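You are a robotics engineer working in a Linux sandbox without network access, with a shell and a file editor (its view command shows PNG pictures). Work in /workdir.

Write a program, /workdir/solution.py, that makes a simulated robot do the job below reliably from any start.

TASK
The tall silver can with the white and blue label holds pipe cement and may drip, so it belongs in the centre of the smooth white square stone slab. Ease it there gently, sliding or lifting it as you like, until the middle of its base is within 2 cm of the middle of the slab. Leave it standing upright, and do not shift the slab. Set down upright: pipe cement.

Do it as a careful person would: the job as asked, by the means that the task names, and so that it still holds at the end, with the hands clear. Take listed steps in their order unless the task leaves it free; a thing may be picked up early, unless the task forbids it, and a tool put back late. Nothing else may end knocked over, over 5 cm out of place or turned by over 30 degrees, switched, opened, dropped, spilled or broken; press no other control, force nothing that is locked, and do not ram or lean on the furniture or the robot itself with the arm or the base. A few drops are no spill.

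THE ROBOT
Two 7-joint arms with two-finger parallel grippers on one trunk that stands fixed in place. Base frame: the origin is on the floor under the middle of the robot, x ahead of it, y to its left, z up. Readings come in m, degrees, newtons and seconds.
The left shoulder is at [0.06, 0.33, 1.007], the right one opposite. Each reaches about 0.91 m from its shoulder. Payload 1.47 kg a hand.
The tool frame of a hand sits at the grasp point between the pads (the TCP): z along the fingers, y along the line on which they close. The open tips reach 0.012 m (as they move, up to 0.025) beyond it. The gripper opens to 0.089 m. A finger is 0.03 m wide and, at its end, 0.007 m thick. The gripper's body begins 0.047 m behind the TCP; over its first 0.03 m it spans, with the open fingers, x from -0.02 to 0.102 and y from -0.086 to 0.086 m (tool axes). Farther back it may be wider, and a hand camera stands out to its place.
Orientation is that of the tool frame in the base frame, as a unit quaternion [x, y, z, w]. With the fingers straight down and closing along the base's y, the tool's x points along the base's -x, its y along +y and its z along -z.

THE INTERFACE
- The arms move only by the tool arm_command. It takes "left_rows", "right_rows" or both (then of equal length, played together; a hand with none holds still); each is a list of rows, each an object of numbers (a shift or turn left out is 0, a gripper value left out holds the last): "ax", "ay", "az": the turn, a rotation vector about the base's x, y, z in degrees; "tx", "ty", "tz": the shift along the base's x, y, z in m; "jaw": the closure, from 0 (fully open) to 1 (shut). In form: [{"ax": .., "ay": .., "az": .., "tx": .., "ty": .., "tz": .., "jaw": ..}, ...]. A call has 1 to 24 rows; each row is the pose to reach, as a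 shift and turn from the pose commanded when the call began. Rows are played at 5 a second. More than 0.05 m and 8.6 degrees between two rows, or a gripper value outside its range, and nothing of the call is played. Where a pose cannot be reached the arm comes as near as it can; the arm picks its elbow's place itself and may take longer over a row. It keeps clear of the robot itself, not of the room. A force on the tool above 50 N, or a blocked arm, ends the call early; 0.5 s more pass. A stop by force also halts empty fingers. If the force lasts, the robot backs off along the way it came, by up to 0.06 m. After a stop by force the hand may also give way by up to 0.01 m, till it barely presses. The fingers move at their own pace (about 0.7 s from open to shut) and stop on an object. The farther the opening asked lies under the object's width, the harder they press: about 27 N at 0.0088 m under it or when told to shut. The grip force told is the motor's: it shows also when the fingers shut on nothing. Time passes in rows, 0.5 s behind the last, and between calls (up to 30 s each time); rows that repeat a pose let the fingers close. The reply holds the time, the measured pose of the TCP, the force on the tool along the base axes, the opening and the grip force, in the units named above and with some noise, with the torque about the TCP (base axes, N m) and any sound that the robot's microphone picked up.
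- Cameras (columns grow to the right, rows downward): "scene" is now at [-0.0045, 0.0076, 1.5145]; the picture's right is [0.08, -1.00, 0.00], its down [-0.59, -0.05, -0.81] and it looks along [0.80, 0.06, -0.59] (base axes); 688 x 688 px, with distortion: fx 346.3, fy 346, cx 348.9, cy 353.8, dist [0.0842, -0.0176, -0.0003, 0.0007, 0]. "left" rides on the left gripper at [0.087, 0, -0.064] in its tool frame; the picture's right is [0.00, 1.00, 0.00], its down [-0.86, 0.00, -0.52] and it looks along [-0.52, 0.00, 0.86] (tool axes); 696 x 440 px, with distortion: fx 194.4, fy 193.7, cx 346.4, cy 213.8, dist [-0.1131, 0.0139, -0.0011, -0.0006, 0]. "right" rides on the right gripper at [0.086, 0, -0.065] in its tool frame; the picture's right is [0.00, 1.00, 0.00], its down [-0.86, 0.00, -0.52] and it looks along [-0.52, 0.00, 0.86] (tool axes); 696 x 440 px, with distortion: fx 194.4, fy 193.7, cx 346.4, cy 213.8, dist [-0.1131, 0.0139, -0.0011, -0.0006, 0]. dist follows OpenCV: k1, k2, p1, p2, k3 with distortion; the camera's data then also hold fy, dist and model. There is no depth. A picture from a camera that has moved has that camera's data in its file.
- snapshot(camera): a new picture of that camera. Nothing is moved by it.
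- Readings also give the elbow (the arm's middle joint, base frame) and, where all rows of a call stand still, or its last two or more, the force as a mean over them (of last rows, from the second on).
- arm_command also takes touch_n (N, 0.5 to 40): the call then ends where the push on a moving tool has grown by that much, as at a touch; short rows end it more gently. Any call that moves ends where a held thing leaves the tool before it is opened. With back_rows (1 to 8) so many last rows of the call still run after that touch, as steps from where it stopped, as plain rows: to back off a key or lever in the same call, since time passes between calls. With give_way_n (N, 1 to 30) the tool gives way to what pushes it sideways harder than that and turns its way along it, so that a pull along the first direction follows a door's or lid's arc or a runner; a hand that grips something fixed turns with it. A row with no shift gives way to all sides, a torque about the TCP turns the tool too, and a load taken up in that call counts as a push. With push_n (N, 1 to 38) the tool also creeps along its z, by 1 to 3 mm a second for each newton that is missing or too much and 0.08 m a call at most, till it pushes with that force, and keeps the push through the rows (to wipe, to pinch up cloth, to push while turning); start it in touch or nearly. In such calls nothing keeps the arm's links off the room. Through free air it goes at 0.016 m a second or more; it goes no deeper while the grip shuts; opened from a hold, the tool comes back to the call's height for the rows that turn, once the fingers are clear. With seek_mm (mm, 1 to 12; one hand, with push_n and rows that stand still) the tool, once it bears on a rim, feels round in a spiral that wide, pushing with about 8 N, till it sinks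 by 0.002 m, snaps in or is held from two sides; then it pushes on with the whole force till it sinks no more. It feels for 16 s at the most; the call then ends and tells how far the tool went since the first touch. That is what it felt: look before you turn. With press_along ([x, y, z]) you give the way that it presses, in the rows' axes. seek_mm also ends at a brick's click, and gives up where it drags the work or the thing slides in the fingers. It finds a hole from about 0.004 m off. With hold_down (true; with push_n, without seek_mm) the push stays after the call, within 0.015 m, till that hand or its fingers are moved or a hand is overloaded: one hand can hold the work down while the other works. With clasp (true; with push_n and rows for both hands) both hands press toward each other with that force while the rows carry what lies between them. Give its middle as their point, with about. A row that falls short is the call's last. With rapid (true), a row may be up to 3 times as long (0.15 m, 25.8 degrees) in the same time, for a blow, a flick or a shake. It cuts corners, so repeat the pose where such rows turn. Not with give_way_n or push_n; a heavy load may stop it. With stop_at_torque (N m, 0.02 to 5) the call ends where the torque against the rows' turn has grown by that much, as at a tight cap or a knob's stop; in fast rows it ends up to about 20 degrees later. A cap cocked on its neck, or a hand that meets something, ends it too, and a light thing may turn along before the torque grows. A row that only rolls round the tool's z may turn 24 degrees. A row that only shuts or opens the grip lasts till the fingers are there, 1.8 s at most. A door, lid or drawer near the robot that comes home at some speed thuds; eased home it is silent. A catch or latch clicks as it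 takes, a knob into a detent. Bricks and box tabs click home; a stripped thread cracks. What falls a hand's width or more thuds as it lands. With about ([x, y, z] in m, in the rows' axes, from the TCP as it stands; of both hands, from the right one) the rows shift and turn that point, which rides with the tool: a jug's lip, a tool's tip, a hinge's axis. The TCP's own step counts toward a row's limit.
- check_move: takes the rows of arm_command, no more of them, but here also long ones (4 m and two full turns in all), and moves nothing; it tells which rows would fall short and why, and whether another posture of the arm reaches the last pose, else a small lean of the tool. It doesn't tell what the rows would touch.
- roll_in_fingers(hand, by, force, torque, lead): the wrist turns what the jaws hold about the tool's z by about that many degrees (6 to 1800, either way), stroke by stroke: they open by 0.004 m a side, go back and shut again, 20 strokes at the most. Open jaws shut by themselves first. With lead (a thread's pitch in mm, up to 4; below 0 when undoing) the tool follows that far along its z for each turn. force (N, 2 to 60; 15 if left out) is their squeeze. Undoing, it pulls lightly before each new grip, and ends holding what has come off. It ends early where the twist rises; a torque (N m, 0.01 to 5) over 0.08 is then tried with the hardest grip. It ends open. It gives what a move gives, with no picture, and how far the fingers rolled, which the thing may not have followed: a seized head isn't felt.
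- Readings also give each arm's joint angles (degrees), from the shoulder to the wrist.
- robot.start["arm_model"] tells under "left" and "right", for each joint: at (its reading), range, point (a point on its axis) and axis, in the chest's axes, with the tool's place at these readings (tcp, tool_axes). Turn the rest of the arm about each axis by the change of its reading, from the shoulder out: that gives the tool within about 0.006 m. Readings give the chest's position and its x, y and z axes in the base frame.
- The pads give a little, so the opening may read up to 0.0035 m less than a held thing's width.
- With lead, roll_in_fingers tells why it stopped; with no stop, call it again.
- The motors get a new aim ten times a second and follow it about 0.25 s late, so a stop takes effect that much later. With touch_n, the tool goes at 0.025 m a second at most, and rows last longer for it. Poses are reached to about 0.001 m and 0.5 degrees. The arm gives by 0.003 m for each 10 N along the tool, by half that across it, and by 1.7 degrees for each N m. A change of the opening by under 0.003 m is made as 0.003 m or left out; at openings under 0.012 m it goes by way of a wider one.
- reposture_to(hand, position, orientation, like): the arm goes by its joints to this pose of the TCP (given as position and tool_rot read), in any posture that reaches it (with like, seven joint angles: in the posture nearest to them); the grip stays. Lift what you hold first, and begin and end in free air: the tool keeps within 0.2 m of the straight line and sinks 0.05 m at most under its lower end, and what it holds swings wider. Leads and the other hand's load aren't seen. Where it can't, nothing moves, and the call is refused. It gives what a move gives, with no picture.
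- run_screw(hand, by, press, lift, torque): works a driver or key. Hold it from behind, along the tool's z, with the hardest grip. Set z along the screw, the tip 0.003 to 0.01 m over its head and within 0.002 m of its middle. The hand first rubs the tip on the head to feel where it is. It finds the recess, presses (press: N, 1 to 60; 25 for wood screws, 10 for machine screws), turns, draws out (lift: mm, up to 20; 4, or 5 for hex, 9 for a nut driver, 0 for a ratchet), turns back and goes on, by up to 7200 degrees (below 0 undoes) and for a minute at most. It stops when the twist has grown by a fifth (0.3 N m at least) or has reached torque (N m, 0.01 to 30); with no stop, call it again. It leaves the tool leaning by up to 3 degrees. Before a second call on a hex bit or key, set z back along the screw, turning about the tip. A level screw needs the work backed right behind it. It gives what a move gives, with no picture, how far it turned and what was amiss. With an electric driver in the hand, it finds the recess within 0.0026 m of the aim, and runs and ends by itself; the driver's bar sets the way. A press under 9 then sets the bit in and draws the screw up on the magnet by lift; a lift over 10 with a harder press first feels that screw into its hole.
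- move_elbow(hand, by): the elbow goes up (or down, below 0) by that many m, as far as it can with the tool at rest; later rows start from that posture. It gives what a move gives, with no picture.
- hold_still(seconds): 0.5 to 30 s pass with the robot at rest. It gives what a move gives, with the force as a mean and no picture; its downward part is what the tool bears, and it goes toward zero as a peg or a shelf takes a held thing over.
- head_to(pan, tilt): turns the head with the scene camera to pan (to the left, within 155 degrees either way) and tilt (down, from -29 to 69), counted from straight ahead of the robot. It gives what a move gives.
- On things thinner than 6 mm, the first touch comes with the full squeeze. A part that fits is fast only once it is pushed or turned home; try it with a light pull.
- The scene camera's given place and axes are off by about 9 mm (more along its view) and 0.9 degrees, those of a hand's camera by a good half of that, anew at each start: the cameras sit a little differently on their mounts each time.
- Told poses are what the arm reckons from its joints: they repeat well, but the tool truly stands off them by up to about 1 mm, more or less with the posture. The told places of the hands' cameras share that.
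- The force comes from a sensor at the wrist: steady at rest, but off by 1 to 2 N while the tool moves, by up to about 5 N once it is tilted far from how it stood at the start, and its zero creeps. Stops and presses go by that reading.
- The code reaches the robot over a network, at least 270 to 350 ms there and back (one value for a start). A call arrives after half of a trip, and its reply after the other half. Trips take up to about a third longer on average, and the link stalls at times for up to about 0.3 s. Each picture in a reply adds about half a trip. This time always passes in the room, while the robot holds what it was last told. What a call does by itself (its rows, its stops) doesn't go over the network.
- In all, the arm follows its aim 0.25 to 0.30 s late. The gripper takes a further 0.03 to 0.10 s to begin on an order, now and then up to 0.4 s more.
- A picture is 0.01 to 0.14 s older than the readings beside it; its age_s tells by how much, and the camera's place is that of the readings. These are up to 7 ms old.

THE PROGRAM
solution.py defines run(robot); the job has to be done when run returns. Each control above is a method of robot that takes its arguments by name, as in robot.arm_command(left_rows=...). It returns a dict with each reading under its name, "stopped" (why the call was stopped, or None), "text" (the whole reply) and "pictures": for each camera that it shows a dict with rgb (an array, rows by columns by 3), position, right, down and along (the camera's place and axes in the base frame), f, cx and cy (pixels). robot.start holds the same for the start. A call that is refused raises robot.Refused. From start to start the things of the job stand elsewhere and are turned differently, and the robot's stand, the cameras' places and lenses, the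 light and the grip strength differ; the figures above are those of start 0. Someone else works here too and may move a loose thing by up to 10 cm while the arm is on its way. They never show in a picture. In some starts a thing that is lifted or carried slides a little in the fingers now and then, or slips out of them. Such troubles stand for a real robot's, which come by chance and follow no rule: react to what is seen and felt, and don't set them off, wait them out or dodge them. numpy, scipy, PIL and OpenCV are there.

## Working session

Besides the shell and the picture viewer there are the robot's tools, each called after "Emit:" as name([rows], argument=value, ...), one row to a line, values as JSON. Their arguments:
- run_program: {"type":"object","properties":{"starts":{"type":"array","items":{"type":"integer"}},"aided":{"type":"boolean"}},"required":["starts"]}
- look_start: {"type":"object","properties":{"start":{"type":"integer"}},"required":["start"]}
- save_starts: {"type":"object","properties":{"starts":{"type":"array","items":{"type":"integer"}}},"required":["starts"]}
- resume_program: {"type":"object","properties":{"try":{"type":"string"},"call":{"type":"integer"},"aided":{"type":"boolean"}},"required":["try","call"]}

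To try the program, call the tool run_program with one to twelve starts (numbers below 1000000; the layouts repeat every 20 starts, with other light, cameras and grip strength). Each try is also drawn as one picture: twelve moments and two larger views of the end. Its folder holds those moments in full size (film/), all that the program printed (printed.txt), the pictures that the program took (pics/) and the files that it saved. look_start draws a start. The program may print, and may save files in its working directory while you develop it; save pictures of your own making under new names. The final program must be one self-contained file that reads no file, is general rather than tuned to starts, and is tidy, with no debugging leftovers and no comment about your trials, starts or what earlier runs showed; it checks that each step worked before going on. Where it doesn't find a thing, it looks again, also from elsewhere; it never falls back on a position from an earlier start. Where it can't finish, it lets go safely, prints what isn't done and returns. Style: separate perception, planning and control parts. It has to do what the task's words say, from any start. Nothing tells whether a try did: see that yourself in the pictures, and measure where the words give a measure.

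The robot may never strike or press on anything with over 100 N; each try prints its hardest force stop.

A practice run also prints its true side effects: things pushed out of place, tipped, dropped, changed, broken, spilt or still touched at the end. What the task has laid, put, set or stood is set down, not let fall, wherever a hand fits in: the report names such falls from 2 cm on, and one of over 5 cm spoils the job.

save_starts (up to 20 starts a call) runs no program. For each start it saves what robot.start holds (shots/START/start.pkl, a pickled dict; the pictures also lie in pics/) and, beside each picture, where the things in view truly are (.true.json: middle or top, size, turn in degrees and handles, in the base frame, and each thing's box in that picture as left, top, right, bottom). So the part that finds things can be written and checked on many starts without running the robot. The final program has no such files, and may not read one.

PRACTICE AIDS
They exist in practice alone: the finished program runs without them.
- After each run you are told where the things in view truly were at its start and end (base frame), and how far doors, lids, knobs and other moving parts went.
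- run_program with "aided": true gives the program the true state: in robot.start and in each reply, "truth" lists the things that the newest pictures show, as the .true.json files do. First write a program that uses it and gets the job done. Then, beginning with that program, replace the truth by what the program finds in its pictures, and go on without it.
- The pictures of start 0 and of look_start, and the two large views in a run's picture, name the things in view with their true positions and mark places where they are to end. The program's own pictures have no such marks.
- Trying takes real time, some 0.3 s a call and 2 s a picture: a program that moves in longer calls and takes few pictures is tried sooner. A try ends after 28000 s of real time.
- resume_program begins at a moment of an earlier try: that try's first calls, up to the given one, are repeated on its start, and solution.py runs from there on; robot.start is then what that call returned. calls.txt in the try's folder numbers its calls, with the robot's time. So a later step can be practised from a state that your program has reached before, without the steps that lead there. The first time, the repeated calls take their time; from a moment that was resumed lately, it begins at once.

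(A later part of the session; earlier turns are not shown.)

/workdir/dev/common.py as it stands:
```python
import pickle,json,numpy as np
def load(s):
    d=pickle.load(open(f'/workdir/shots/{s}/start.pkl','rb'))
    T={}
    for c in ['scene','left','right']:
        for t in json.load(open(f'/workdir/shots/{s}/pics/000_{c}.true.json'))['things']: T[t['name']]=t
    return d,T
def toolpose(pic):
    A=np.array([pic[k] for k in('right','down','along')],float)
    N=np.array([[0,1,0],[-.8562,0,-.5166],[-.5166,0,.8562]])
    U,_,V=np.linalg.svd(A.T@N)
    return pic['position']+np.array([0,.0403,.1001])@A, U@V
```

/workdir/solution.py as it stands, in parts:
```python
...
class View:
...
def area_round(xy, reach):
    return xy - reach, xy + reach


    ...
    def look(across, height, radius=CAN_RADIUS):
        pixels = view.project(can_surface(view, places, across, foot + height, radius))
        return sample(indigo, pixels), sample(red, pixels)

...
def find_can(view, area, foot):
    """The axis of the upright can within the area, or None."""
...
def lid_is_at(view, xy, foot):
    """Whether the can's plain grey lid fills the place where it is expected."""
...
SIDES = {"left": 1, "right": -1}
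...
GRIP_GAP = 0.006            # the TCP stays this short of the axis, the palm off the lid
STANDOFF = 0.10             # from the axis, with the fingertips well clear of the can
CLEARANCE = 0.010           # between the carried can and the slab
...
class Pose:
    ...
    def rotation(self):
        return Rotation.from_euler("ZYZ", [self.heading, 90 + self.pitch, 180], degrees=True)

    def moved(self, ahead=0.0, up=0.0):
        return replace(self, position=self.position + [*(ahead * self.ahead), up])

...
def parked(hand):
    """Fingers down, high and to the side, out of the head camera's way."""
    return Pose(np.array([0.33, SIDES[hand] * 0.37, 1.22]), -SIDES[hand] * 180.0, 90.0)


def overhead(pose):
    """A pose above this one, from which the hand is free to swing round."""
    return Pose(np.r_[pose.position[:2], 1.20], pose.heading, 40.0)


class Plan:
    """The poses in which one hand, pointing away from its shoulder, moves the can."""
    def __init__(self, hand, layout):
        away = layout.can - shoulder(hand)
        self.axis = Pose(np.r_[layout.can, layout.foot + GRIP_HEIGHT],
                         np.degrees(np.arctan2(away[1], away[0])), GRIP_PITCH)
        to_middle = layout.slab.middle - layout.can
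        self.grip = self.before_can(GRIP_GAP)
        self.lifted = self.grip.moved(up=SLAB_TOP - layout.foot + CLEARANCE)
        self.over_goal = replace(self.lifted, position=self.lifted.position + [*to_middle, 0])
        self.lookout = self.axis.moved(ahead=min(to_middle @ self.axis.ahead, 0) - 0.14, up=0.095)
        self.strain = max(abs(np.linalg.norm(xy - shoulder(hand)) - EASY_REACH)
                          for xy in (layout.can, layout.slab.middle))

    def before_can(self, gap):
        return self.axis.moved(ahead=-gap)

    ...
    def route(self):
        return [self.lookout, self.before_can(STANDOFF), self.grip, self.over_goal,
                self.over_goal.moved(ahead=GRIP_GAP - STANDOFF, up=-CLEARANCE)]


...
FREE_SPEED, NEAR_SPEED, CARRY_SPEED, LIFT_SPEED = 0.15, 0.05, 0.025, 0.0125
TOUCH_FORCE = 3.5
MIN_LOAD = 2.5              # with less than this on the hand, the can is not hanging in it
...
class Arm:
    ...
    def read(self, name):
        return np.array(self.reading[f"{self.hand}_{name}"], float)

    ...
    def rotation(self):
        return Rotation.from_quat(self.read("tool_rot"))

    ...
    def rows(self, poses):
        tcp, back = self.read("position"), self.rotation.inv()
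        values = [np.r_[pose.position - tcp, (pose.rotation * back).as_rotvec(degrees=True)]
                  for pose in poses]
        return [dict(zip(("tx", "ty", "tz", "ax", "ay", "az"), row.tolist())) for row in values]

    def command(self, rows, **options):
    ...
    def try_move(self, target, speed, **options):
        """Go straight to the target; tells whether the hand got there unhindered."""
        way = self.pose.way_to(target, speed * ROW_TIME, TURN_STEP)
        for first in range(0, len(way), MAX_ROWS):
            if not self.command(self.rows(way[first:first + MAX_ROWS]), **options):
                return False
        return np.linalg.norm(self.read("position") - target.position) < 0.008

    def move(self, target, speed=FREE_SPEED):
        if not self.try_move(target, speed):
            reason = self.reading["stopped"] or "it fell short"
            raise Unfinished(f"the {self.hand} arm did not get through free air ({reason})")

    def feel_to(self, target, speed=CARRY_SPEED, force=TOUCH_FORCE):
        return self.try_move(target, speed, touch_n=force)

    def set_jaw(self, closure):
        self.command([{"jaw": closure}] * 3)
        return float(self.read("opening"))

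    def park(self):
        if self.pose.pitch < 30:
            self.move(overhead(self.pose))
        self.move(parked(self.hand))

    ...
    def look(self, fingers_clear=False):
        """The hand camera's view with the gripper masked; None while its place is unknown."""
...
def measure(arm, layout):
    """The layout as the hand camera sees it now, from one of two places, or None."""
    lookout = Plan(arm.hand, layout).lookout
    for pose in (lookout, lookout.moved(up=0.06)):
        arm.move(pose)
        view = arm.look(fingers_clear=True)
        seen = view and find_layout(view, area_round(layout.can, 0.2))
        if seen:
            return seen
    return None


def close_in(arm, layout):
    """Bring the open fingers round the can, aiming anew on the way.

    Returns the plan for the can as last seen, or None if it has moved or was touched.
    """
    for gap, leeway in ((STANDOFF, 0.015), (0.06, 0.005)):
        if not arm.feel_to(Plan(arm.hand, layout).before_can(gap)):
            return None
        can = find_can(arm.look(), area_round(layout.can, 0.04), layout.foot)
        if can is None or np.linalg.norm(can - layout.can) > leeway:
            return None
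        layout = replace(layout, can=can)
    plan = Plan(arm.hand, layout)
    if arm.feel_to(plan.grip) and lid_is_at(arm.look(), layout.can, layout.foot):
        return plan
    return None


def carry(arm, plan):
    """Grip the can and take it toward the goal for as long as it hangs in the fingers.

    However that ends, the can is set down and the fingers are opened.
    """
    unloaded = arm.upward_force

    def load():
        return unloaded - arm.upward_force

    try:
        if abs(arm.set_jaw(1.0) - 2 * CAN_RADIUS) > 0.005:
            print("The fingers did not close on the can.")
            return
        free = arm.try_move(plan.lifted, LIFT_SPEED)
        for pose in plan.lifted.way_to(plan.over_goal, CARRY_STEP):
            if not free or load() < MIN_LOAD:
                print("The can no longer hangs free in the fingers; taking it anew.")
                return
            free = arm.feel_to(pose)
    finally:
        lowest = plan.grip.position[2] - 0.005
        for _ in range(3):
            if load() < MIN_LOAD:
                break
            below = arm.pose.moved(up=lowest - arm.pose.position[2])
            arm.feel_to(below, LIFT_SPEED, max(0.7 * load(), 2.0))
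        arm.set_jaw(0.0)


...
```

View /tmp/a.png

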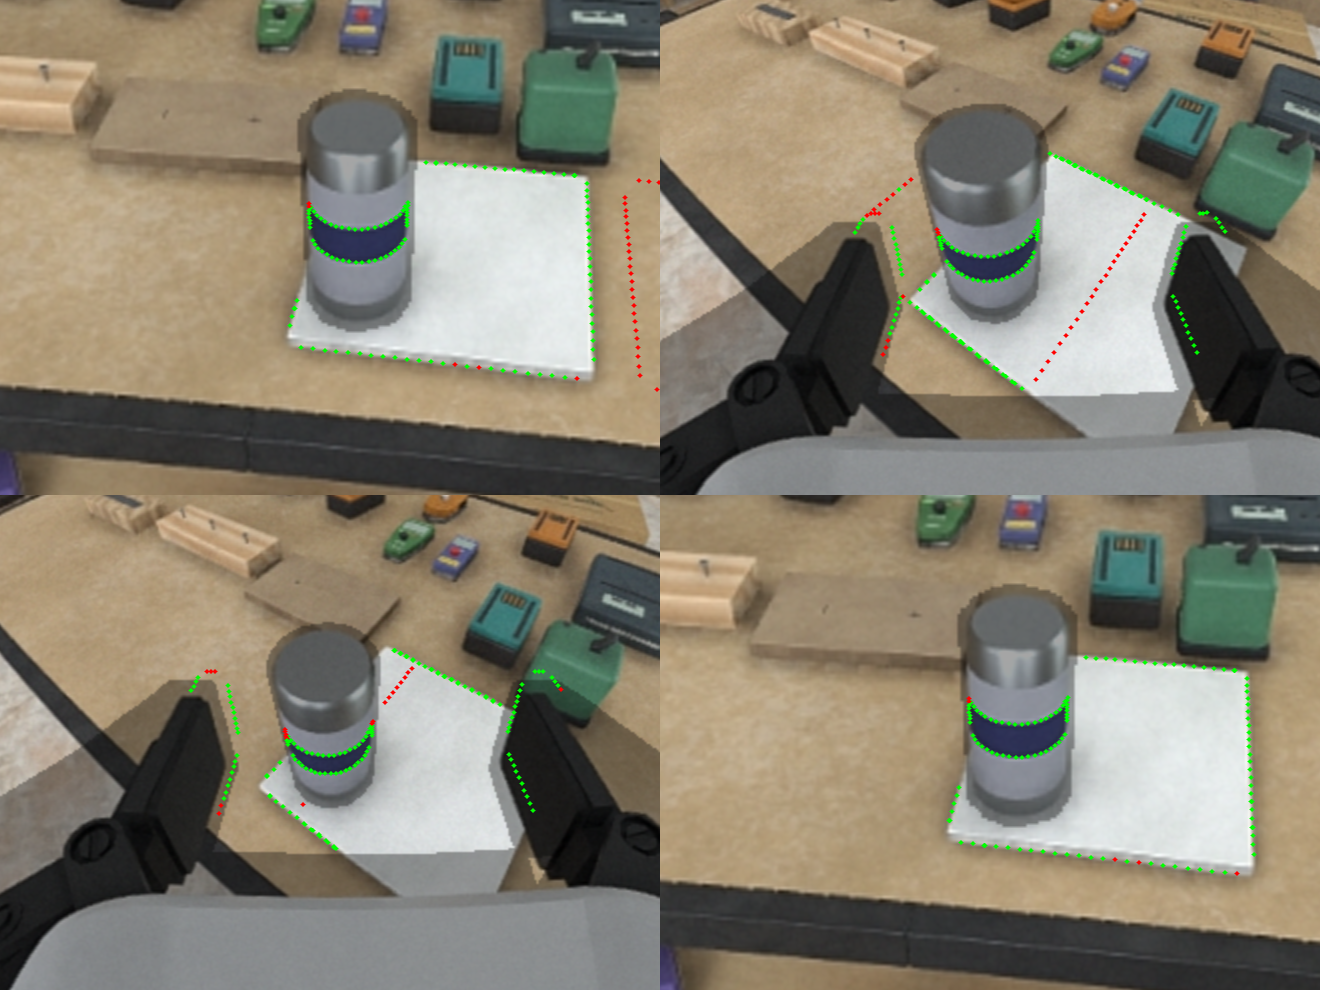

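```bash
cd /workdir && cp solution.py dev/main.py && cat > dev/mk.py <<'E'
"""python3 mk.py [dbg]: write solution.py from main.py, with a call log if asked"""
import sys
s=open('/workdir/dev/main.py').read()
if 'dbg' in sys.argv:
    s+='''

_run = run
class _Log:
    def __init__(s, r): s.r=r; s.start=r.start; s.Refused=r.Refused; s.log=[]
    def __getattr__(s, n):
        f=getattr(s.r,n)
        def g(**k):
            try: out=f(**k)
            except Exception as e:
                s.log.append((n,k,{'text':'EXC '+repr(e)})); raise
            s.log.append((n,k,{a:b for a,b in out.items() if a!='pictures'})); return out
        return g
def run(robot):
    import pickle
    L=_Log(robot)
    try: _run(L)
    finally: pickle.dump(L.log,open('calls.pkl','wb'))
'''
open('/workdir/solution.py','w').write(s)
E
cat > dev/cl.py <<'E'
import sys,pickle,numpy as np
np.set_printoptions(precision=4,suppress=True,linewidth=220)
log=pickle.load(open(f'/workdir/runs/{sys.argv[1]}/calls.pkl','rb'))
hand='left'
for i,(n,k,r) in enumerate(log,1):
    for h in('left','right'):
        if h+'_rows' in k: hand=h
    if n=='check_move': print(i,n,hand,len(k[hand+'_rows']),r['text'][:600].replace('\n',' | ')); continue
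    if hand+'_position' not in r: print(i,n,k if n!='arm_command' else '',r['text'][:80].replace('\n',' ') if 'EXC' in r['text'] else ''); continue
    rows=k.get(hand+'_rows',[]); o={a:round(b,1) for a,b in k.items() if 'rows' not in a}
    print(i,f"{r['time_s']:.1f}",n[:4],hand[0],len(rows),('jaw%g'%rows[0]['jaw'] if rows and 'jaw' in rows[0] else ''),o or '',np.array(r[hand+'_position']),'F',np.array(r[hand+'_wrist_force']).round(1),'T',np.array(r[hand+'_ft_torque']).round(2),'o',r[hand+'_opening'],'g',r[hand+'_grip_force'],r['stopped'] or '', ('J'+str(np.array(r[hand+'_joint angles']).round().astype(int)) if 'J' in sys.argv else ''), [l for l in r['text'].split('\n') if 'sound' in l.lower() or 'heard' in l.lower()] or '')
E
cd dev && python3 mk.py dbg; cat ik.py | head -60
```

```text
from common import *
from scipy.spatial.transform import Rotation as R
from scipy.optimize import least_squares
def fk(m,q):
    Rm=np.eye(3); t=np.zeros(3); pts=[]
    for i in range(7):
        p=np.array(m['point'][i]); a=np.array(m['axis'][i]); a=a/np.linalg.norm(a)
        pts.append(Rm@p+t)
        r=R.from_rotvec(a*np.radians(q[i]-m['at'][i])).as_matrix()
        t=Rm@(p-r@p)+t; Rm=Rm@r
    return Rm@np.array(m['tcp'])+t+[0,0,1.007], Rm@np.array(m['tool_axes']).T, np.array(pts)+[0,0,1.007]
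def side(az,pitch):
    az,pitch=np.radians([az,pitch])
    z=np.array([np.cos(az)*np.cos(pitch),np.sin(az)*np.cos(pitch),-np.sin(pitch)])
    y=np.array([np.sin(az),-np.cos(az),0]); return np.c_[np.cross(y,z),y,z]
def ik(m,p,Rt,q0):
    rg=np.array(m['range'])
    def f(q):
        P,M,_=fk(m,q)
        return np.r_[(P-p)*1000,R.from_matrix(Rt.T@M).as_rotvec()*300,(q-q0)*0.002]
    r=least_squares(f,np.clip(q0,rg[:,0]+3,rg[:,1]-3),bounds=(rg[:,0]+2,rg[:,1]-2))
    return r.x,np.linalg.norm(r.fun[:6])
if __name__=='__main__':
  np.set_printoptions(precision=2,suppress=True,linewidth=200)
  for s in [0,1,3,7,8,14,15]:
    d,T=load(s); c=np.array(T['pipe cement can']['centre']); c[2]=1.0
    for h in ['left','right']:
        m=d['arm_model'][h]; sh=np.array(m['point'][0])
        az=np.degrees(np.arctan2(c[1]-sh[1],c[0]-sh[0])); 
        print(s,h,'dist',round(np.hypot(*(c-sh)[:2]),3),'az',round(az))
        for back in [0.12,0]:
            Rt=side(az,0)
            q0=np.array(m['at']);q0[6]+=180
            q,e=ik(m,c-back*Rt[:,2],Rt,q0)
            print('    ',back,q.round(0),round(e,1),fk(m,q)[2][[3,4]].ravel())
```

Emit:
run_program(starts=[7])

```text
start 7: the program ran to its end; ended at 7 s after 5 calls; force stops 0; side effects: none; picture: runs/005_start7/film.png
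truly, at the start (base frame, m): pipe cement can middle [0.72, 0.332, 0.959], turned -14.0 degrees; quartz sample middle [0.633, 0.292, 0.866], turned -14.0 degrees
truly, at the end (base frame, m): pipe cement can middle [0.72, 0.332, 0.959], turned -14.0 degrees; quartz sample middle [0.633, 0.292, 0.866], turned -14.0 degrees
Not done: the can is not known to be in the slab's middle, as neither arm reaches both the can and the slab's middle.
```

```bash
cd /workdir/dev && python3 cl.py 005_start7 J; python3 -c "
from common import *
d,T=load(7); print(d['arm_model']['left']['range'], d['left_joint angles'])
import pickle
for n,k,r in pickle.load(open('../runs/005_start7/calls.pkl','rb')):
    if n=='check_move':
        for row in list(k.values())[0]: print({a:round(b,3) for a,b in row.items()})
        print(r['text'])
"
```

```text
1 1.9 arm_ l 5   [0.3296 0.3698 1.2198] F [ 0.2 -0.1 -0.1] T [0.01 0.03 0.  ] o 0.0888 g 0.1  J[  52  -40  -29  101  -20  114 -160] 
2 5.6 arm_ r 14   [ 0.3297 -0.3705  1.2198] F [ 0.  -0.3  0.2] T [ 0.06  0.   -0.01] o 0.0888 g 0.0  J[  41  -37  -25  102  -16  112 -166] 
3 snapshot {'camera': 'scene'} 
4 check_move left 12 left hand would fall short: row 7, 8, 9, 10, 11, 12 (row 7: joint 7 at its end (1 is at the shoulder); short by 0.009 m and 134.0 degrees; another posture of the arm reaches the last pose)
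5 check_move right 10 right hand would fall short: row 8 (row 8: the arm is stretched; short by 0.025 m and 0.0 degrees; another posture of the arm reaches the last pose)
[[-175.0, 175.0], [-116.0, 118.0], [-175.0, 175.0], [-3.0, 181.0], [-175.0, 175.0], [-95.0, 178.0], [-175.0, 175.0]] [51.5, -44.9, -28.3, 124.5, -19.7, 96.5, -151.7]
{'tx': 0.023, 'ty': -0.005, 'tz': -0.003, 'ax': -1.594, 'ay': 7.008, 'az': 25.817}
{'tx': 0.046, 'ty': -0.01, 'tz': -0.006, 'ax': -6.403, 'ay': 13.283, 'az': 51.426}
{'tx': 0.069, 'ty': -0.014, 'tz': -0.008, 'ax': -14.422, 'ay': 18.027, 'az': 76.591}
{'tx': 0.092, 'ty': -0.019, 'tz': -0.011, 'ax': -25.616, 'ay': 20.313, 'az': 101.002}
{'tx': 0.115, 'ty': -0.024, 'tz': -0.014, 'ax': -39.884, 'ay': 19.014, 'az': 124.22}
{'tx': 0.138, 'ty': -0.029, 'tz': -0.017, 'ax': -56.965, 'ay': 12.695, 'az': 145.577}
{'tx': 0.16, 'ty': -0.034, 'tz': -0.02, 'ax': 75.545, 'ay': 0.477, 'az': -162.427}
{'tx': 0.16, 'ty': -0.034, 'tz': -0.108, 'ax': 108.975, 'ay': 0.688, 'az': -142.311}
{'tx': 0.287, 'ty': -0.032, 'tz': -0.203, 'ax': 108.975, 'ay': 0.688, 'az': -142.311}
{'tx': 0.381, 'ty': -0.03, 'tz': -0.203, 'ax': 108.975, 'ay': 0.688, 'az': -142.311}
{'tx': 0.295, 'ty': -0.07, 'tz': -0.193, 'ax': 108.975, 'ay': 0.688, 'az': -142.311}
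{'tx': 0.201, 'ty': -0.071, 'tz': -0.203, 'ax': 108.975, 'ay': 0.688, 'az': -142.311}
left hand would fall short: row 7, 8, 9, 10, 11, 12 (row 7: joint 7 at its end (1 is at the shoulder); short by 0.009 m and 134.0 degrees; another posture of the arm reaches the last pose)
{'tx': 0.045, 'ty': 0.109, 'tz': -0.004, 'ax': 2.234, 'ay': 9.842, 'az': -26.805}
{'tx': 0.091, 'ty': 0.219, 'tz': -0.008, 'ax': 9.276, 'ay': 18.557, 'az': -53.185}
{'tx': 0.136, 'ty': 0.328, 'tz': -0.012, 'ax': 20.986, 'ay': 24.911, 'az': -78.642}
{'tx': 0.182, 'ty': 0.438, 'tz': -0.016, 'ax': 37.251, 'ay': 27.453, 'az': -102.525}
{'tx': 0.227, 'ty': 0.547, 'tz': -0.02, 'ax': 57.733, 'ay': 24.402, 'az': -123.896}
{'tx': 0.227, 'ty': 0.547, 'tz': -0.108, 'ax': 84.979, 'ay': 35.834, 'az': -110.772}
{'tx': 0.316, 'ty': 0.639, 'tz': -0.203, 'ax': 84.979, 'ay': 35.834, 'az': -110.772}
{'tx': 0.382, 'ty': 0.706, 'tz': -0.203, 'ax': 84.979, 'ay': 35.834, 'az': -110.772}
{'tx': 0.297, 'ty': 0.667, 'tz': -0.193, 'ax': 84.979, 'ay': 35.834, 'az': -110.772}
{'tx': 0.231, 'ty': 0.599, 'tz': -0.203, 'ax': 84.979, 'ay': 35.834, 'az': -110.772}
right hand would fall short: row 8 (row 8: the arm is stretched; short by 0.025 m and 0.0 degrees; another posture of the arm reaches the last pose)
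```

```bash
cd /workdir/dev && python3 - <<'E'
s=open('main.py').read()
def rep(a,b):
    global s
    assert s.count(a)==1,a
    s=s.replace(a,b)
rep('''        tcp, back = self.read("position"), self.rotation.inv()
        values = [np.r_[pose.position - tcp, (pose.rotation * back).as_rotvec(degrees=True)]
                  for pose in poses]
        return [dict(zip(("tx", "ty", "tz", "ax", "ay", "az"), row.tolist())) for row in values]
''','''        rows, last_turn = [], np.zeros(3)
        for pose in poses:
            turn = (pose.rotation * self.rotation.inv()).as_rotvec(degrees=True)
            if np.linalg.norm(turn - last_turn) > 180:      # go on past half a turn
                turn *= 1 - 360 / np.linalg.norm(turn)
            values = np.r_[pose.position - self.read("position"), turn].tolist()
            rows.append(dict(zip(("tx", "ty", "tz", "ax", "ay", "az"), values)))
            last_turn = turn
        return rows
''')
rep('-SIDES[hand] * 180.0, 90.0)','-SIDES[hand] * 150.0, 90.0)')
rep('''STANDOFF = 0.10 ''','''HOVER = 0.095               # above the grip height, the whole hand clears the can
LOOK_PITCH = 40.0           # the hand camera sees the slab beyond the fingertips
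STANDOFF = 0.10 ''')
rep('''pose.heading, 40.0)''','''pose.heading, LOOK_PITCH)''')
rep('''        self.lookout = self.axis.moved(ahead=min(to_middle @ self.axis.ahead, 0) - 0.14, up=0.095)
''','''        self.hover = self.before_can(STANDOFF).moved(up=HOVER)
        back = max(0.20 - to_middle @ self.axis.ahead, 0.15)
        self.lookout = replace(self.before_can(back).moved(up=HOVER), pitch=LOOK_PITCH)
''')
rep('''        return [self.lookout, self.before_can(STANDOFF), self.grip, self.over_goal,
                self.over_goal.moved(ahead=GRIP_GAP - STANDOFF, up=-CLEARANCE)]''',
'''        return [self.lookout, self.hover, self.before_can(STANDOFF), self.grip, self.over_goal,
                self.over_goal.moved(ahead=GRIP_GAP - STANDOFF, up=-CLEARANCE)]''')
rep('''        if self.pose.pitch < 30:
            self.move(overhead(self.pose))''','''        if self.pose.pitch < 60:
            self.move(overhead(self.pose))''')
rep('''    for gap, leeway in ((STANDOFF, 0.015), (0.06, 0.005)):
        if not arm.feel_to(Plan(arm.hand, layout).before_can(gap)):
            return None
        can = find_can(arm.look(), area_round(layout.can, 0.04), layout.foot)
        if can is None or np.linalg.norm(can - layout.can) > leeway:
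            return None
        layout = replace(layout, can=can)
    plan = Plan(arm.hand, layout)
    if arm.feel_to(plan.grip) and lid_is_at(arm.look(), layout.can, layout.foot):
        return plan
    return None
''','''    plan = Plan(arm.hand, layout)
    arm.move(plan.hover)
    for leeway, gap in ((0.015, STANDOFF), (0.015, 0.06), (0.005, GRIP_GAP)):
        can = find_can(arm.look(), area_round(layout.can, 0.04), layout.foot)
        if can is None or np.linalg.norm(can - layout.can) > leeway:
            return None
        layout = replace(layout, can=can)
        plan = Plan(arm.hand, layout)
        if not arm.feel_to(plan.before_can(gap)):
            return None
    return plan if lid_is_at(arm.look(), layout.can, layout.foot) else None
''')
rep('''    for pose in (lookout, lookout.moved(up=0.06)):
        arm.move(pose)
''','''    if arm.pose.position[2] < lookout.position[2] - 0.02:
        arm.move(arm.pose.moved(up=HOVER))
    for pose in (lookout, replace(lookout.moved(ahead=-0.03, up=0.06), pitch=LOOK_PITCH + 10)):
        arm.move(pose)
''')
open('main.py','w').write(s)
E
python3 mk.py dbg && cd .. && python3 -c "import solution"
```

```text
(no output)
```

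Emit:
run_program(starts=[0,7,15,5,12,2])

```text
start 0: the program ran to its end; ended at 60 s after 36 calls; force stops 0; side effects: none; picture: runs/006_start0/film.png
truly, at the start (base frame, m): pipe cement can middle [0.627, 0.092, 0.959], turned 88.0 degrees; quartz sample middle [0.684, 0.015, 0.866], turned 88.0 degrees
truly, at the end (base frame, m): pipe cement can middle [0.687, 0.016, 0.959], turned 88.0 degrees; quartz sample middle [0.684, 0.015, 0.866], turned 88.0 degrees; laser level switch middle [0.87, -0.109, 0.975], turned to -25.0 degrees (shut -25.0, open 25.0); laser level middle [0.87, -0.092, 0.91], turned 0.0 degrees
truly, parts that move: laser level switch turns from -25 (shut) to 25 (open) degrees: -25 at the start, -25 to -25 on the way, -25 at the end
Done: the can stands upright 1 mm from the slab's middle.

start 7: the program ran to its end; ended at 98 s after 57 calls; force stops 0; side effects: none; picture: runs/006_start7/film.png
truly, at the start (base frame, m): pipe cement can middle [0.72, 0.332, 0.959], turned -14.0 degrees; quartz sample middle [0.633, 0.292, 0.866], turned -14.0 degrees
truly, at the end (base frame, m): pipe cement can middle [0.632, 0.291, 0.959], turned -13.0 degrees; quartz sample middle [0.633, 0.292, 0.866], turned -14.0 degrees
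The can no longer hangs free in the fingers; taking it anew.
Done: the can stands upright 2 mm from the slab's middle.

start 15: the program ran to its end; ended at 63 s after 35 calls; force stops 0; side effects: none; picture: runs/006_start15/film.png
truly, at the start (base frame, m): pipe cement can middle [0.8, 0.076, 0.959], turned -29.0 degrees; quartz sample middle [0.705, 0.061, 0.866], turned -29.0 degrees
truly, at the end (base frame, m): pipe cement can middle [0.706, 0.061, 0.959], turned -29.0 degrees; quartz sample middle [0.705, 0.061, 0.866], turned -29.0 degrees
Done: the can stands upright 1 mm from the slab's middle.

start 5: the program ran to its end; ended at 97 s after 57 calls; force stops 0; side effects: none; picture: runs/006_start5/film.png
truly, at the start (base frame, m): pipe cement can middle [0.523, -0.156, 0.959], turned 102.0 degrees; quartz sample middle [0.598, -0.217, 0.866], turned 102.0 degrees
truly, at the end (base frame, m): pipe cement can middle [0.598, -0.217, 0.959], turned 103.0 degrees; quartz sample middle [0.598, -0.217, 0.866], turned 102.0 degrees; laser level switch middle [0.82, -0.204, 0.975], turned to -25.0 degrees (shut -25.0, open 25.0); laser level middle [0.82, -0.187, 0.91], turned 0.0 degrees
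truly, parts that move: laser level switch turns from -25 (shut) to 25 (open) degrees: -25 at the start, -25 to -25 on the way, -25 at the end
The can no longer hangs free in the fingers; taking it anew.
Done: the can stands upright 0 mm from the slab's middle.

start 12: the program ran to its end; ended at 61 s after 36 calls; force stops 0; side effects: none; picture: runs/006_start12/film.png
truly, at the start (base frame, m): pipe cement can middle [0.703, 0.198, 0.959], turned -89.0 degrees; quartz sample middle [0.641, 0.272, 0.866], turned -89.0 degrees
truly, at the end (base frame, m): pipe cement can middle [0.644, 0.27, 0.959], turned -89.0 degrees; quartz sample middle [0.641, 0.272, 0.866], turned -89.0 degrees
truly, parts that move: wall cleat third screw slides from 0 (shut) to 16 (open) mm: 0 at the start, 0 to 0 on the way, 0 at the end
Done: the can stands upright 1 mm from the slab's middle.

start 2: the program ran to its end; ended at 62 s after 36 calls; force stops 0; side effects: none; picture: runs/006_start2/film.png
truly, at the start (base frame, m): pipe cement can middle [0.562, 0.056, 0.959], turned -136.0 degrees; quartz sample middle [0.574, 0.151, 0.866], turned -136.0 degrees
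truly, at the end (base frame, m): pipe cement can middle [0.576, 0.152, 0.959], turned -135.0 degrees; quartz sample middle [0.574, 0.151, 0.866], turned -136.0 degrees
truly, parts that move: laser level switch turns from -25 (shut) to 25 (open) degrees: -25 at the start, -25 to -25 on the way, -25 at the end
Done: the can stands upright 1 mm from the slab's middle.
```

```bash
cd /workdir/dev && python3 cl.py 006_start7 J; python3 cl.py 006_start5 | sed -n 18,32p
```

```text
1 2.0 arm_ l 5   [0.33   0.37   1.2201] F [ 0.4  0.3 -0.1] T [-0.04  0.05 -0.01] o 0.0888 g 0.0  J[  42  -37  -26  101  -16  112 -135] 
2 5.7 arm_ r 14   [ 0.3301 -0.3705  1.2202] F [ 0.1 -0.3  0.2] T [ 0.05  0.01 -0.01] o 0.0888 g 0.0  J[  32  -35  -22  102  -13  111 -141] 
3 snapshot {'camera': 'scene'} 
4 check_move left 12 every row is in reach
5 12.4 arm_ l 22   [0.43   0.3356 1.1997] F [0.1 0.2 0.2] T [-0.02  0.06 -0.01] o 0.0888 g 0.0  J[-12 -55   7 144  14  42 -11] 
6 13.9 arm_ l 3   [0.4304 0.3347 1.1125] F [-0.3  0.1  0.2] T [-0.02  0.03  0.  ] o 0.0888 g 0.3  J[-10 -58   9 159  16  29 -11] 
7 15.2 hold l 0  {'seconds': 0.5} [0.4304 0.3349 1.1127] F [0.1 0.2 0.2] T [-0.02  0.06  0.  ] o 0.0888 g 0.2  J[-10 -58   9 159  16  29 -11] 
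8 snapshot {'camera': 'left'} 
9 check_move left 6 every row is in reach
10 18.9 arm_ l 7   [0.6169 0.3315 1.1112] F [-0.4  0.4  0.4] T [-0.04  0.09 -0.02] o 0.0888 g 0.1  J[ 20  -8 -18 146   4 -34  -6] 
11 20.2 hold l 0  {'seconds': 0.5} [0.6166 0.3318 1.111 ] F [-0.2  0.4  0.5] T [-0.04  0.09 -0.03] o 0.0888 g 0.0  J[ 20  -8 -18 146   4 -34  -6] 
12 snapshot {'camera': 'left'} 
13 25.3 arm_ l 19  {'touch_n': 3.5} [0.619  0.3319 1.018 ] F [-0.3  0.6  0.5] T [-0.02  0.11 -0.05] o 0.0888 g 0.0  J[ 18   8 -20 148  -3 -51   4] 
14 26.7 hold l 0  {'seconds': 0.5} [0.6191 0.3316 1.017 ] F [-0.1  0.2  0.5] T [-0.01  0.11  0.01] o 0.0888 g 0.0  J[ 18   8 -20 148  -3 -51   4] 
15 snapshot {'camera': 'left'} 
16 29.8 arm_ l 9  {'touch_n': 3.5} [0.6597 0.3312 1.0173] F [-0.2  0.3  0.4] T [-0.02  0.08 -0.02] o 0.0888 g 0.0  J[ 17  14 -19 140  -4 -48   6] 
17 31.1 hold l 0  {'seconds': 0.5} [0.6596 0.3312 1.0175] F [-0.1  0.1  0.6] T [-0.01  0.11  0.01] o 0.0888 g 0.2  J[ 17  14 -19 140  -4 -48   6] 
18 snapshot {'camera': 'left'} 
19 34.7 arm_ l 11  {'touch_n': 3.5} [0.7141 0.3312 1.0168] F [-0.1  0.3  0.4] T [-0.02  0.08 -0.01] o 0.0888 g 0.1  J[ 15  22 -18 128  -4 -45   9] 
20 36.0 hold l 0  {'seconds': 0.5} [0.714  0.3313 1.0168] F [-0.1  0.2  0.6] T [-0.02  0.11  0.  ] o 0.0888 g 0.1  J[ 15  22 -18 128  -4 -45   9] 
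21 snapshot {'camera': 'left'} 
22 38.1 arm_ l 3 jaw1  [0.7139 0.3315 1.0169] F [-1.3  0.   0.7] T [0.01 0.07 0.02] o 0.0796 g 27.5  J[ 15  22 -18 128  -4 -45   9] 
23 40.6 arm_ l 5   [0.7143 0.3308 1.0287] F [ 0.7 -1.8  2.5] T [-0.06  0.09 -0.02] o 0.0796 g 27.8  J[ 14  20 -18 128  -6 -43  10] 
24 42.3 arm_ l 3 jaw0  [0.7144 0.3319 1.0269] F [-0.4  0.3  0.5] T [-0.02  0.08 -0.01] o 0.0888 g 0.0  J[ 15  20 -18 128  -6 -42  10] 
25 45.1 arm_ l 10   [0.6199 0.332  1.0273] F [-0.2  0.3  0.5] T [-0.01  0.1  -0.02] o 0.0888 g 0.0  J[ 17   6 -18 148  -3 -49   4] 
26 46.8 arm_ l 4   [0.6193 0.332  1.1225] F [-0.3  0.4  0.3] T [-0.02  0.06 -0.03] o 0.0888 g 0.1  J[ 17  -9 -16 145   4 -31  -5] 
27 49.2 arm_ l 7   [0.4318 0.3311 1.1113] F [0.2 0.  0.4] T [-0.01  0.1   0.01] o 0.0888 g 0.1  J[-11 -58  10 159  20  29 -14] 
28 50.5 hold l 0  {'seconds': 0.5} [0.4322 0.331  1.1114] F [0.2 0.3 0.4] T [-0.03  0.1  -0.01] o 0.0888 g 0.0  J[-11 -58  10 159  20  29 -14] 
29 snapshot {'camera': 'left'} 
30 check_move left 6 every row is in reach
31 54.0 arm_ l 7   [0.6178 0.3314 1.1129] F [0.  0.1 0.9] T [0.   0.14 0.01] o 0.0888 g 0.1  J[ 23  -9 -20 145   8 -32  -9] 
32 55.4 hold l 0  {'seconds': 0.5} [0.6174 0.3314 1.1126] F [-0.1  0.   0.2] T [0.   0.07 0.03] o 0.0888 g 0.0  J[ 23  -9 -20 146   8 -33  -9] 
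33 snapshot {'camera': 'left'} 
34 60.8 arm_ l 20  {'touch_n': 3.5} [0.6201 0.3297 1.0163] F [-0.2  0.4  0.5] T [-0.02  0.1  -0.01] o 0.0888 g 0.0  J[ 22   9 -23 148  -3 -51   4] 
35 62.1 hold l 0  {'seconds': 0.5} [0.6201 0.3296 1.0165] F [-0.1  0.4  0.4] T [-0.02  0.08 -0.03] o 0.0888 g 0.0  J[ 22   9 -23 148  -3 -51   4] 
36 snapshot {'camera': 'left'} 
37 65.0 arm_ l 8  {'touch_n': 3.5} [0.659  0.3308 1.0171] F [-0.1  0.5  0.3] T [-0.01  0.08 -0.04] o 0.0888 g 0.0  J[ 20  14 -22 140  -4 -48   8] 
38 66.3 hold l 0  {'seconds': 0.5} [0.6588 0.3307 1.0174] F [0.1 0.3 0.5] T [-0.01  0.1  -0.02] o 0.0888 g 0.1  J[ 20  14 -22 140  -4 -48   8] 
39 snapshot {'camera': 'left'} 
40 70.1 arm_ l 12  {'touch_n': 3.5} [0.7141 0.3307 1.0164] F [-0.2  0.2  0.5] T [-0.02  0.11  0.01] o 0.0888 g 0.0  J[ 17  23 -21 128  -6 -45  12] 
41 71.4 hold l 0  {'seconds': 0.5} [0.7143 0.3309 1.0164] F [-0.1  0.1  0.5] T [-0.01  0.1   0.02] o 0.0888 g 0.0  J[ 17  23 -21 128  -6 -45  12] 
42 snapshot {'camera': 'left'} 
43 73.6 arm_ l 3 jaw1  [0.7143 0.3307 1.0164] F [0.2 0.1 0.5] T [-0.09 -0.06  0.02] o 0.0796 g 28.1  J[ 17  23 -21 128  -6 -45  12] 
44 75.5 arm_ l 5   [0.7136 0.3307 1.0269] F [-0.1  0.1 -5.4] T [-0.02  0.11  0.01] o 0.0796 g 28.1  J[ 18  20 -21 128  -6 -43  11] 
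45 77.4 arm_ l 5  {'touch_n': 3.5} [0.6924 0.3205 1.0265] F [ 0.   0.4 -5.4] T [ 0.    0.12 -0.04] o 0.0796 g 28.3  J[ 20  18 -21 133  -3 -45   8] 
46 79.2 arm_ l 5  {'touch_n': 3.5} [0.6698 0.3112 1.0279] F [ 0.3  0.2 -5.7] T [0.   0.11 0.01] o 0.0796 g 28.3  J[ 23  14 -21 138   1 -46   5] 
47 81.1 arm_ l 5  {'touch_n': 3.5} [0.6484 0.3013 1.0267] F [ 0.1  0.1 -5.4] T [-0.02  0.14  0.01] o 0.0796 g 28.0  J[ 25  11 -21 142   4 -47   2] 
48 83.0 arm_ l 5  {'touch_n': 3.5} [0.6268 0.2908 1.0272] F [ 0.2  0.3 -5.5] T [-0.02  0.12 -0.03] o 0.0796 g 27.4  J[ 27   8 -20 146   9 -49  -2] 
49 85.4 arm_ l 7  {'touch_n': np.float64(4.2)} [0.627  0.2912 1.0168] F [ 0.1  0.1 -3.6] T [-0.03  0.04 -0.01] o 0.0796 g 27.5 stopped in row 7 (left hand): the force on the tool changed by as much as was asked; the commanded pose now lies on the row's line, as far along as the tool got J[ 27  10 -20 146   8 -50   0] 
50 86.7 arm_ l 2  {'touch_n': np.float64(2.9)} [0.627  0.2912 1.0168] F [ 0.2  0.1 -2.9] T [-0.02  0.02  0.  ] o 0.0796 g 27.6 stopped in row 2 (left hand): the force on the tool changed by as much as was asked; the commanded pose now lies on the row's line, as far along as the tool got J[ 27  10 -20 146   8 -50   0] 
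51 88.0 arm_ l 2  {'touch_n': np.float64(2.4)} [0.6269 0.2912 1.0168] F [-0.1  0.1 -2.6] T [-0.03  0.04 -0.01] o 0.0796 g 27.7 stopped in row 2 (left hand): the force on the tool changed by as much as was asked; the commanded pose now lies on the row's line, as far along as the tool got J[ 27  10 -20 146   8 -50   0] 
52 89.7 arm_ l 3 jaw0  [0.627  0.2912 1.0168] F [0.  0.4 0.2] T [-0.02  0.08 -0.02] o 0.0888 g 0.1  J[ 27  10 -20 146   8 -50   0] 
53 92.6 arm_ l 10   [0.5323 0.2908 1.0169] F [0.1 0.2 0.3] T [-0.01  0.07  0.  ] o 0.0888 g 0.1  J[ 30  -5 -17 164  16 -55  -7] 
54 94.2 arm_ l 4   [0.5327 0.2907 1.1121] F [0.2 0.1 0.4] T [0.   0.1  0.01] o 0.0888 g 0.1  J[ 26 -24  -6 158  37 -35 -29] 
55 96.0 arm_ l 4   [0.4325 0.3051 1.1116] F [0.2 0.4 0.1] T [-0.04  0.05 -0.03] o 0.0888 g 0.1  J[-25 -61  24 156  45  37 -33] 
56 97.3 hold l 0  {'seconds': 0.5} [0.433  0.3048 1.1118] F [0.1 0.2 0. ] T [-0.02  0.03 -0.01] o 0.0888 g 0.1  J[-25 -61  24 156  45  37 -33] 
57 snapshot {'camera': 'left'} 
18 snapshot {'camera': 'left'} 
19 33.3 arm_ l 11  {'touch_n': 3.5} [ 0.5193 -0.1515  1.0173] F [1.  0.7 5.1] T [ 0.46  0.53 -0.12] o 0.0887 g 0.0   
20 34.7 hold l 0  {'seconds': 0.5} [ 0.5191 -0.1514  1.0172] F [1.1 0.7 5. ] T [ 0.45  0.52 -0.13] o 0.0887 g 0.0   
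21 snapshot {'camera': 'left'} 
22 36.9 arm_ l 3 jaw1  [ 0.5191 -0.1514  1.0172] F [ 1.6 -0.3  6.3] T [ 0.44  0.63 -0.15] o 0.0796 g 26.7   
23 38.6 arm_ l 4   [ 0.5201 -0.1523  1.0263] F [ 1.2  1.2 -0.5] T [ 0.5   0.59 -0.17] o 0.0796 g 26.7   
24 40.5 arm_ l 5  {'touch_n': 3.5} [ 0.538  -0.1675  1.0271] F [ 1.   0.7 -0.7] T [ 0.49  0.58 -0.11] o 0.0796 g 27.3   
25 42.5 arm_ l 5  {'touch_n': 3.5} [ 0.5568 -0.1813  1.027 ] F [ 1.   0.4 -0.4] T [ 0.52  0.59 -0.09] o 0.0796 g 26.6   
26 44.6 arm_ l 5  {'touch_n': 3.5} [ 0.5712 -0.1956  1.0287] F [ 0.  -0.4  6. ] T [ 0.45  0.53 -0.07] o 0.0809 g 0.4 stopped in row 5 (left hand): the force on the tool changed by as much as was asked; the commanded pose now lies on the row's line, as far along as the tool got  
27 46.3 arm_ l 3 jaw0  [ 0.5724 -0.1954  1.0275] F [1.1 0.4 4.8] T [ 0.43  0.5  -0.1 ] o 0.0887 g 0.1   
28 49.2 arm_ l 10   [ 0.5077 -0.1264  1.0274] F [1.  0.8 5.2] T [ 0.47  0.54 -0.12] o 0.0887 g 0.0   
29 50.9 arm_ l 4   [ 0.5077 -0.1267  1.1221] F [1.2 0.5 5. ] T [ 0.46  0.54 -0.13] o 0.0887 g 0.0   
30 53.3 arm_ l 4   [ 0.456  -0.0754  1.1124] F [ 1.4 -0.1  3.6] T [ 0.27  0.42 -0.04] o 0.0887 g 0.1   
31 54.7 hold l 0  {'seconds': 0.5} [ 0.4555 -0.0764  1.1123] F [ 1.4 -0.1  3.9] T [ 0.3   0.43 -0.04] o 0.0887 g 0.1   
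32 snapshot {'camera': 'left'} 
```

View /workdir/runs/006_start7/film.png

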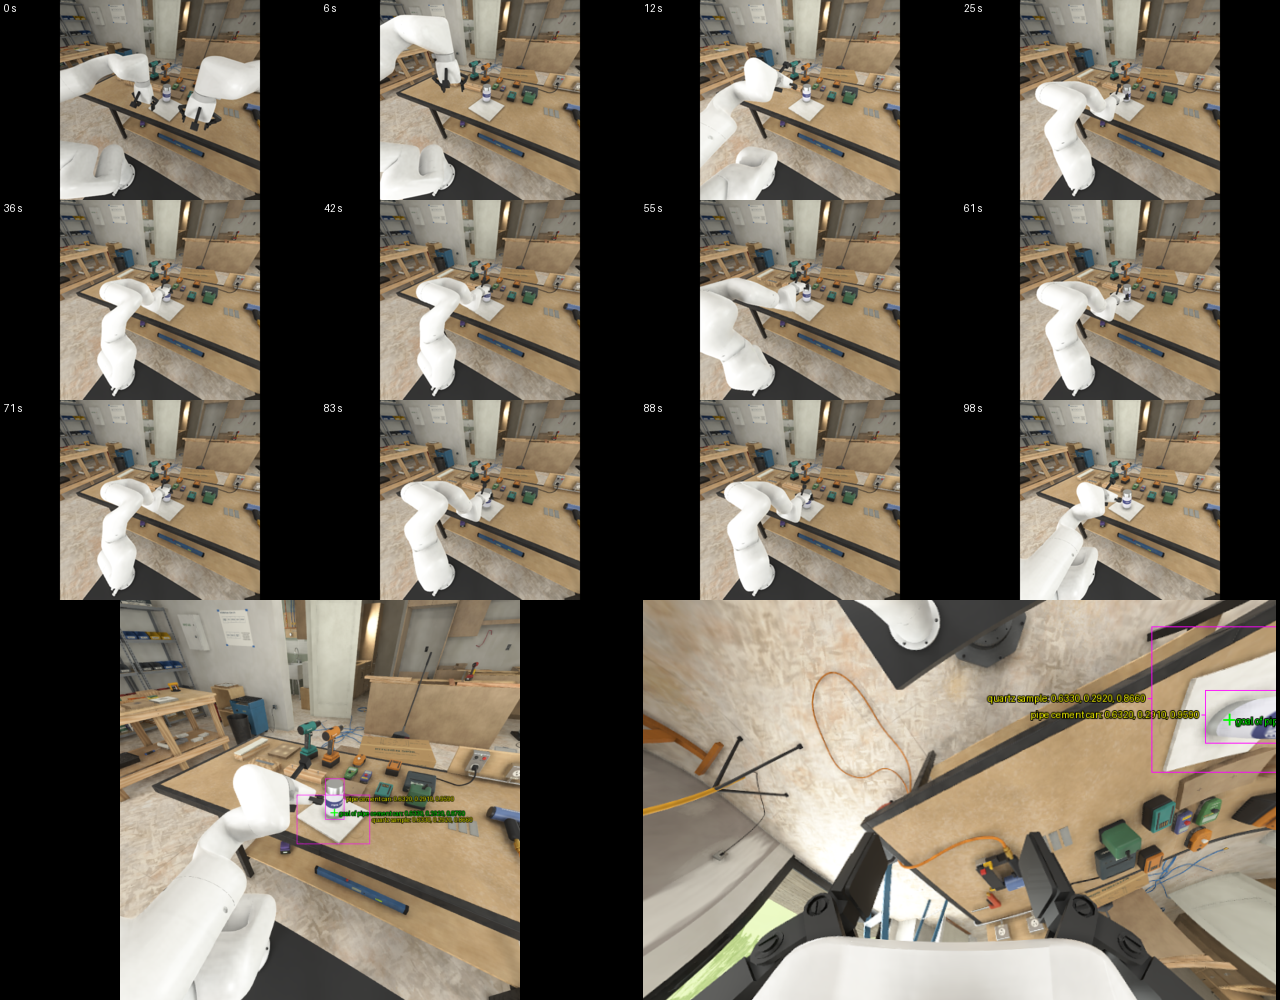

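```bash
cd /workdir/dev && python3 - <<'E'
s=open('main.py').read()
def rep(a,b):
    global s
    assert s.count(a)==1,a
    s=s.replace(a,b)
rep('''        lowest = plan.grip.position[2] - 0.005
        for _ in range(3):
            if load() < MIN_LOAD:
                break
            below = arm.pose.moved(up=lowest - arm.pose.position[2])
            arm.feel_to(below, LIFT_SPEED, max(0.7 * load(), 2.0))
        arm.set_jaw(0.0)
''','''        lowest = plan.grip.position[2] - 0.005
        landed = max(load() - 1.0, MIN_LOAD)        # once its support shares the weight
        for _ in range(3):
            if load() < landed:
                break
            arm.feel_to(arm.pose.moved(up=lowest - arm.pose.position[2]), LIFT_SPEED)
        arm.set_jaw(0.0)
''')
rep('''    def feel_to(self, target, speed=CARRY_SPEED, force=TOUCH_FORCE):
        return self.try_move(target, speed, touch_n=force)''','''    def feel_to(self, target, speed=CARRY_SPEED):
        return self.try_move(target, speed, touch_n=TOUCH_FORCE)''')
open('main.py','w').write(s)
E
python3 mk.py dbg && cd .. && python3 -c "import solution"
```

```text
(no output)
```

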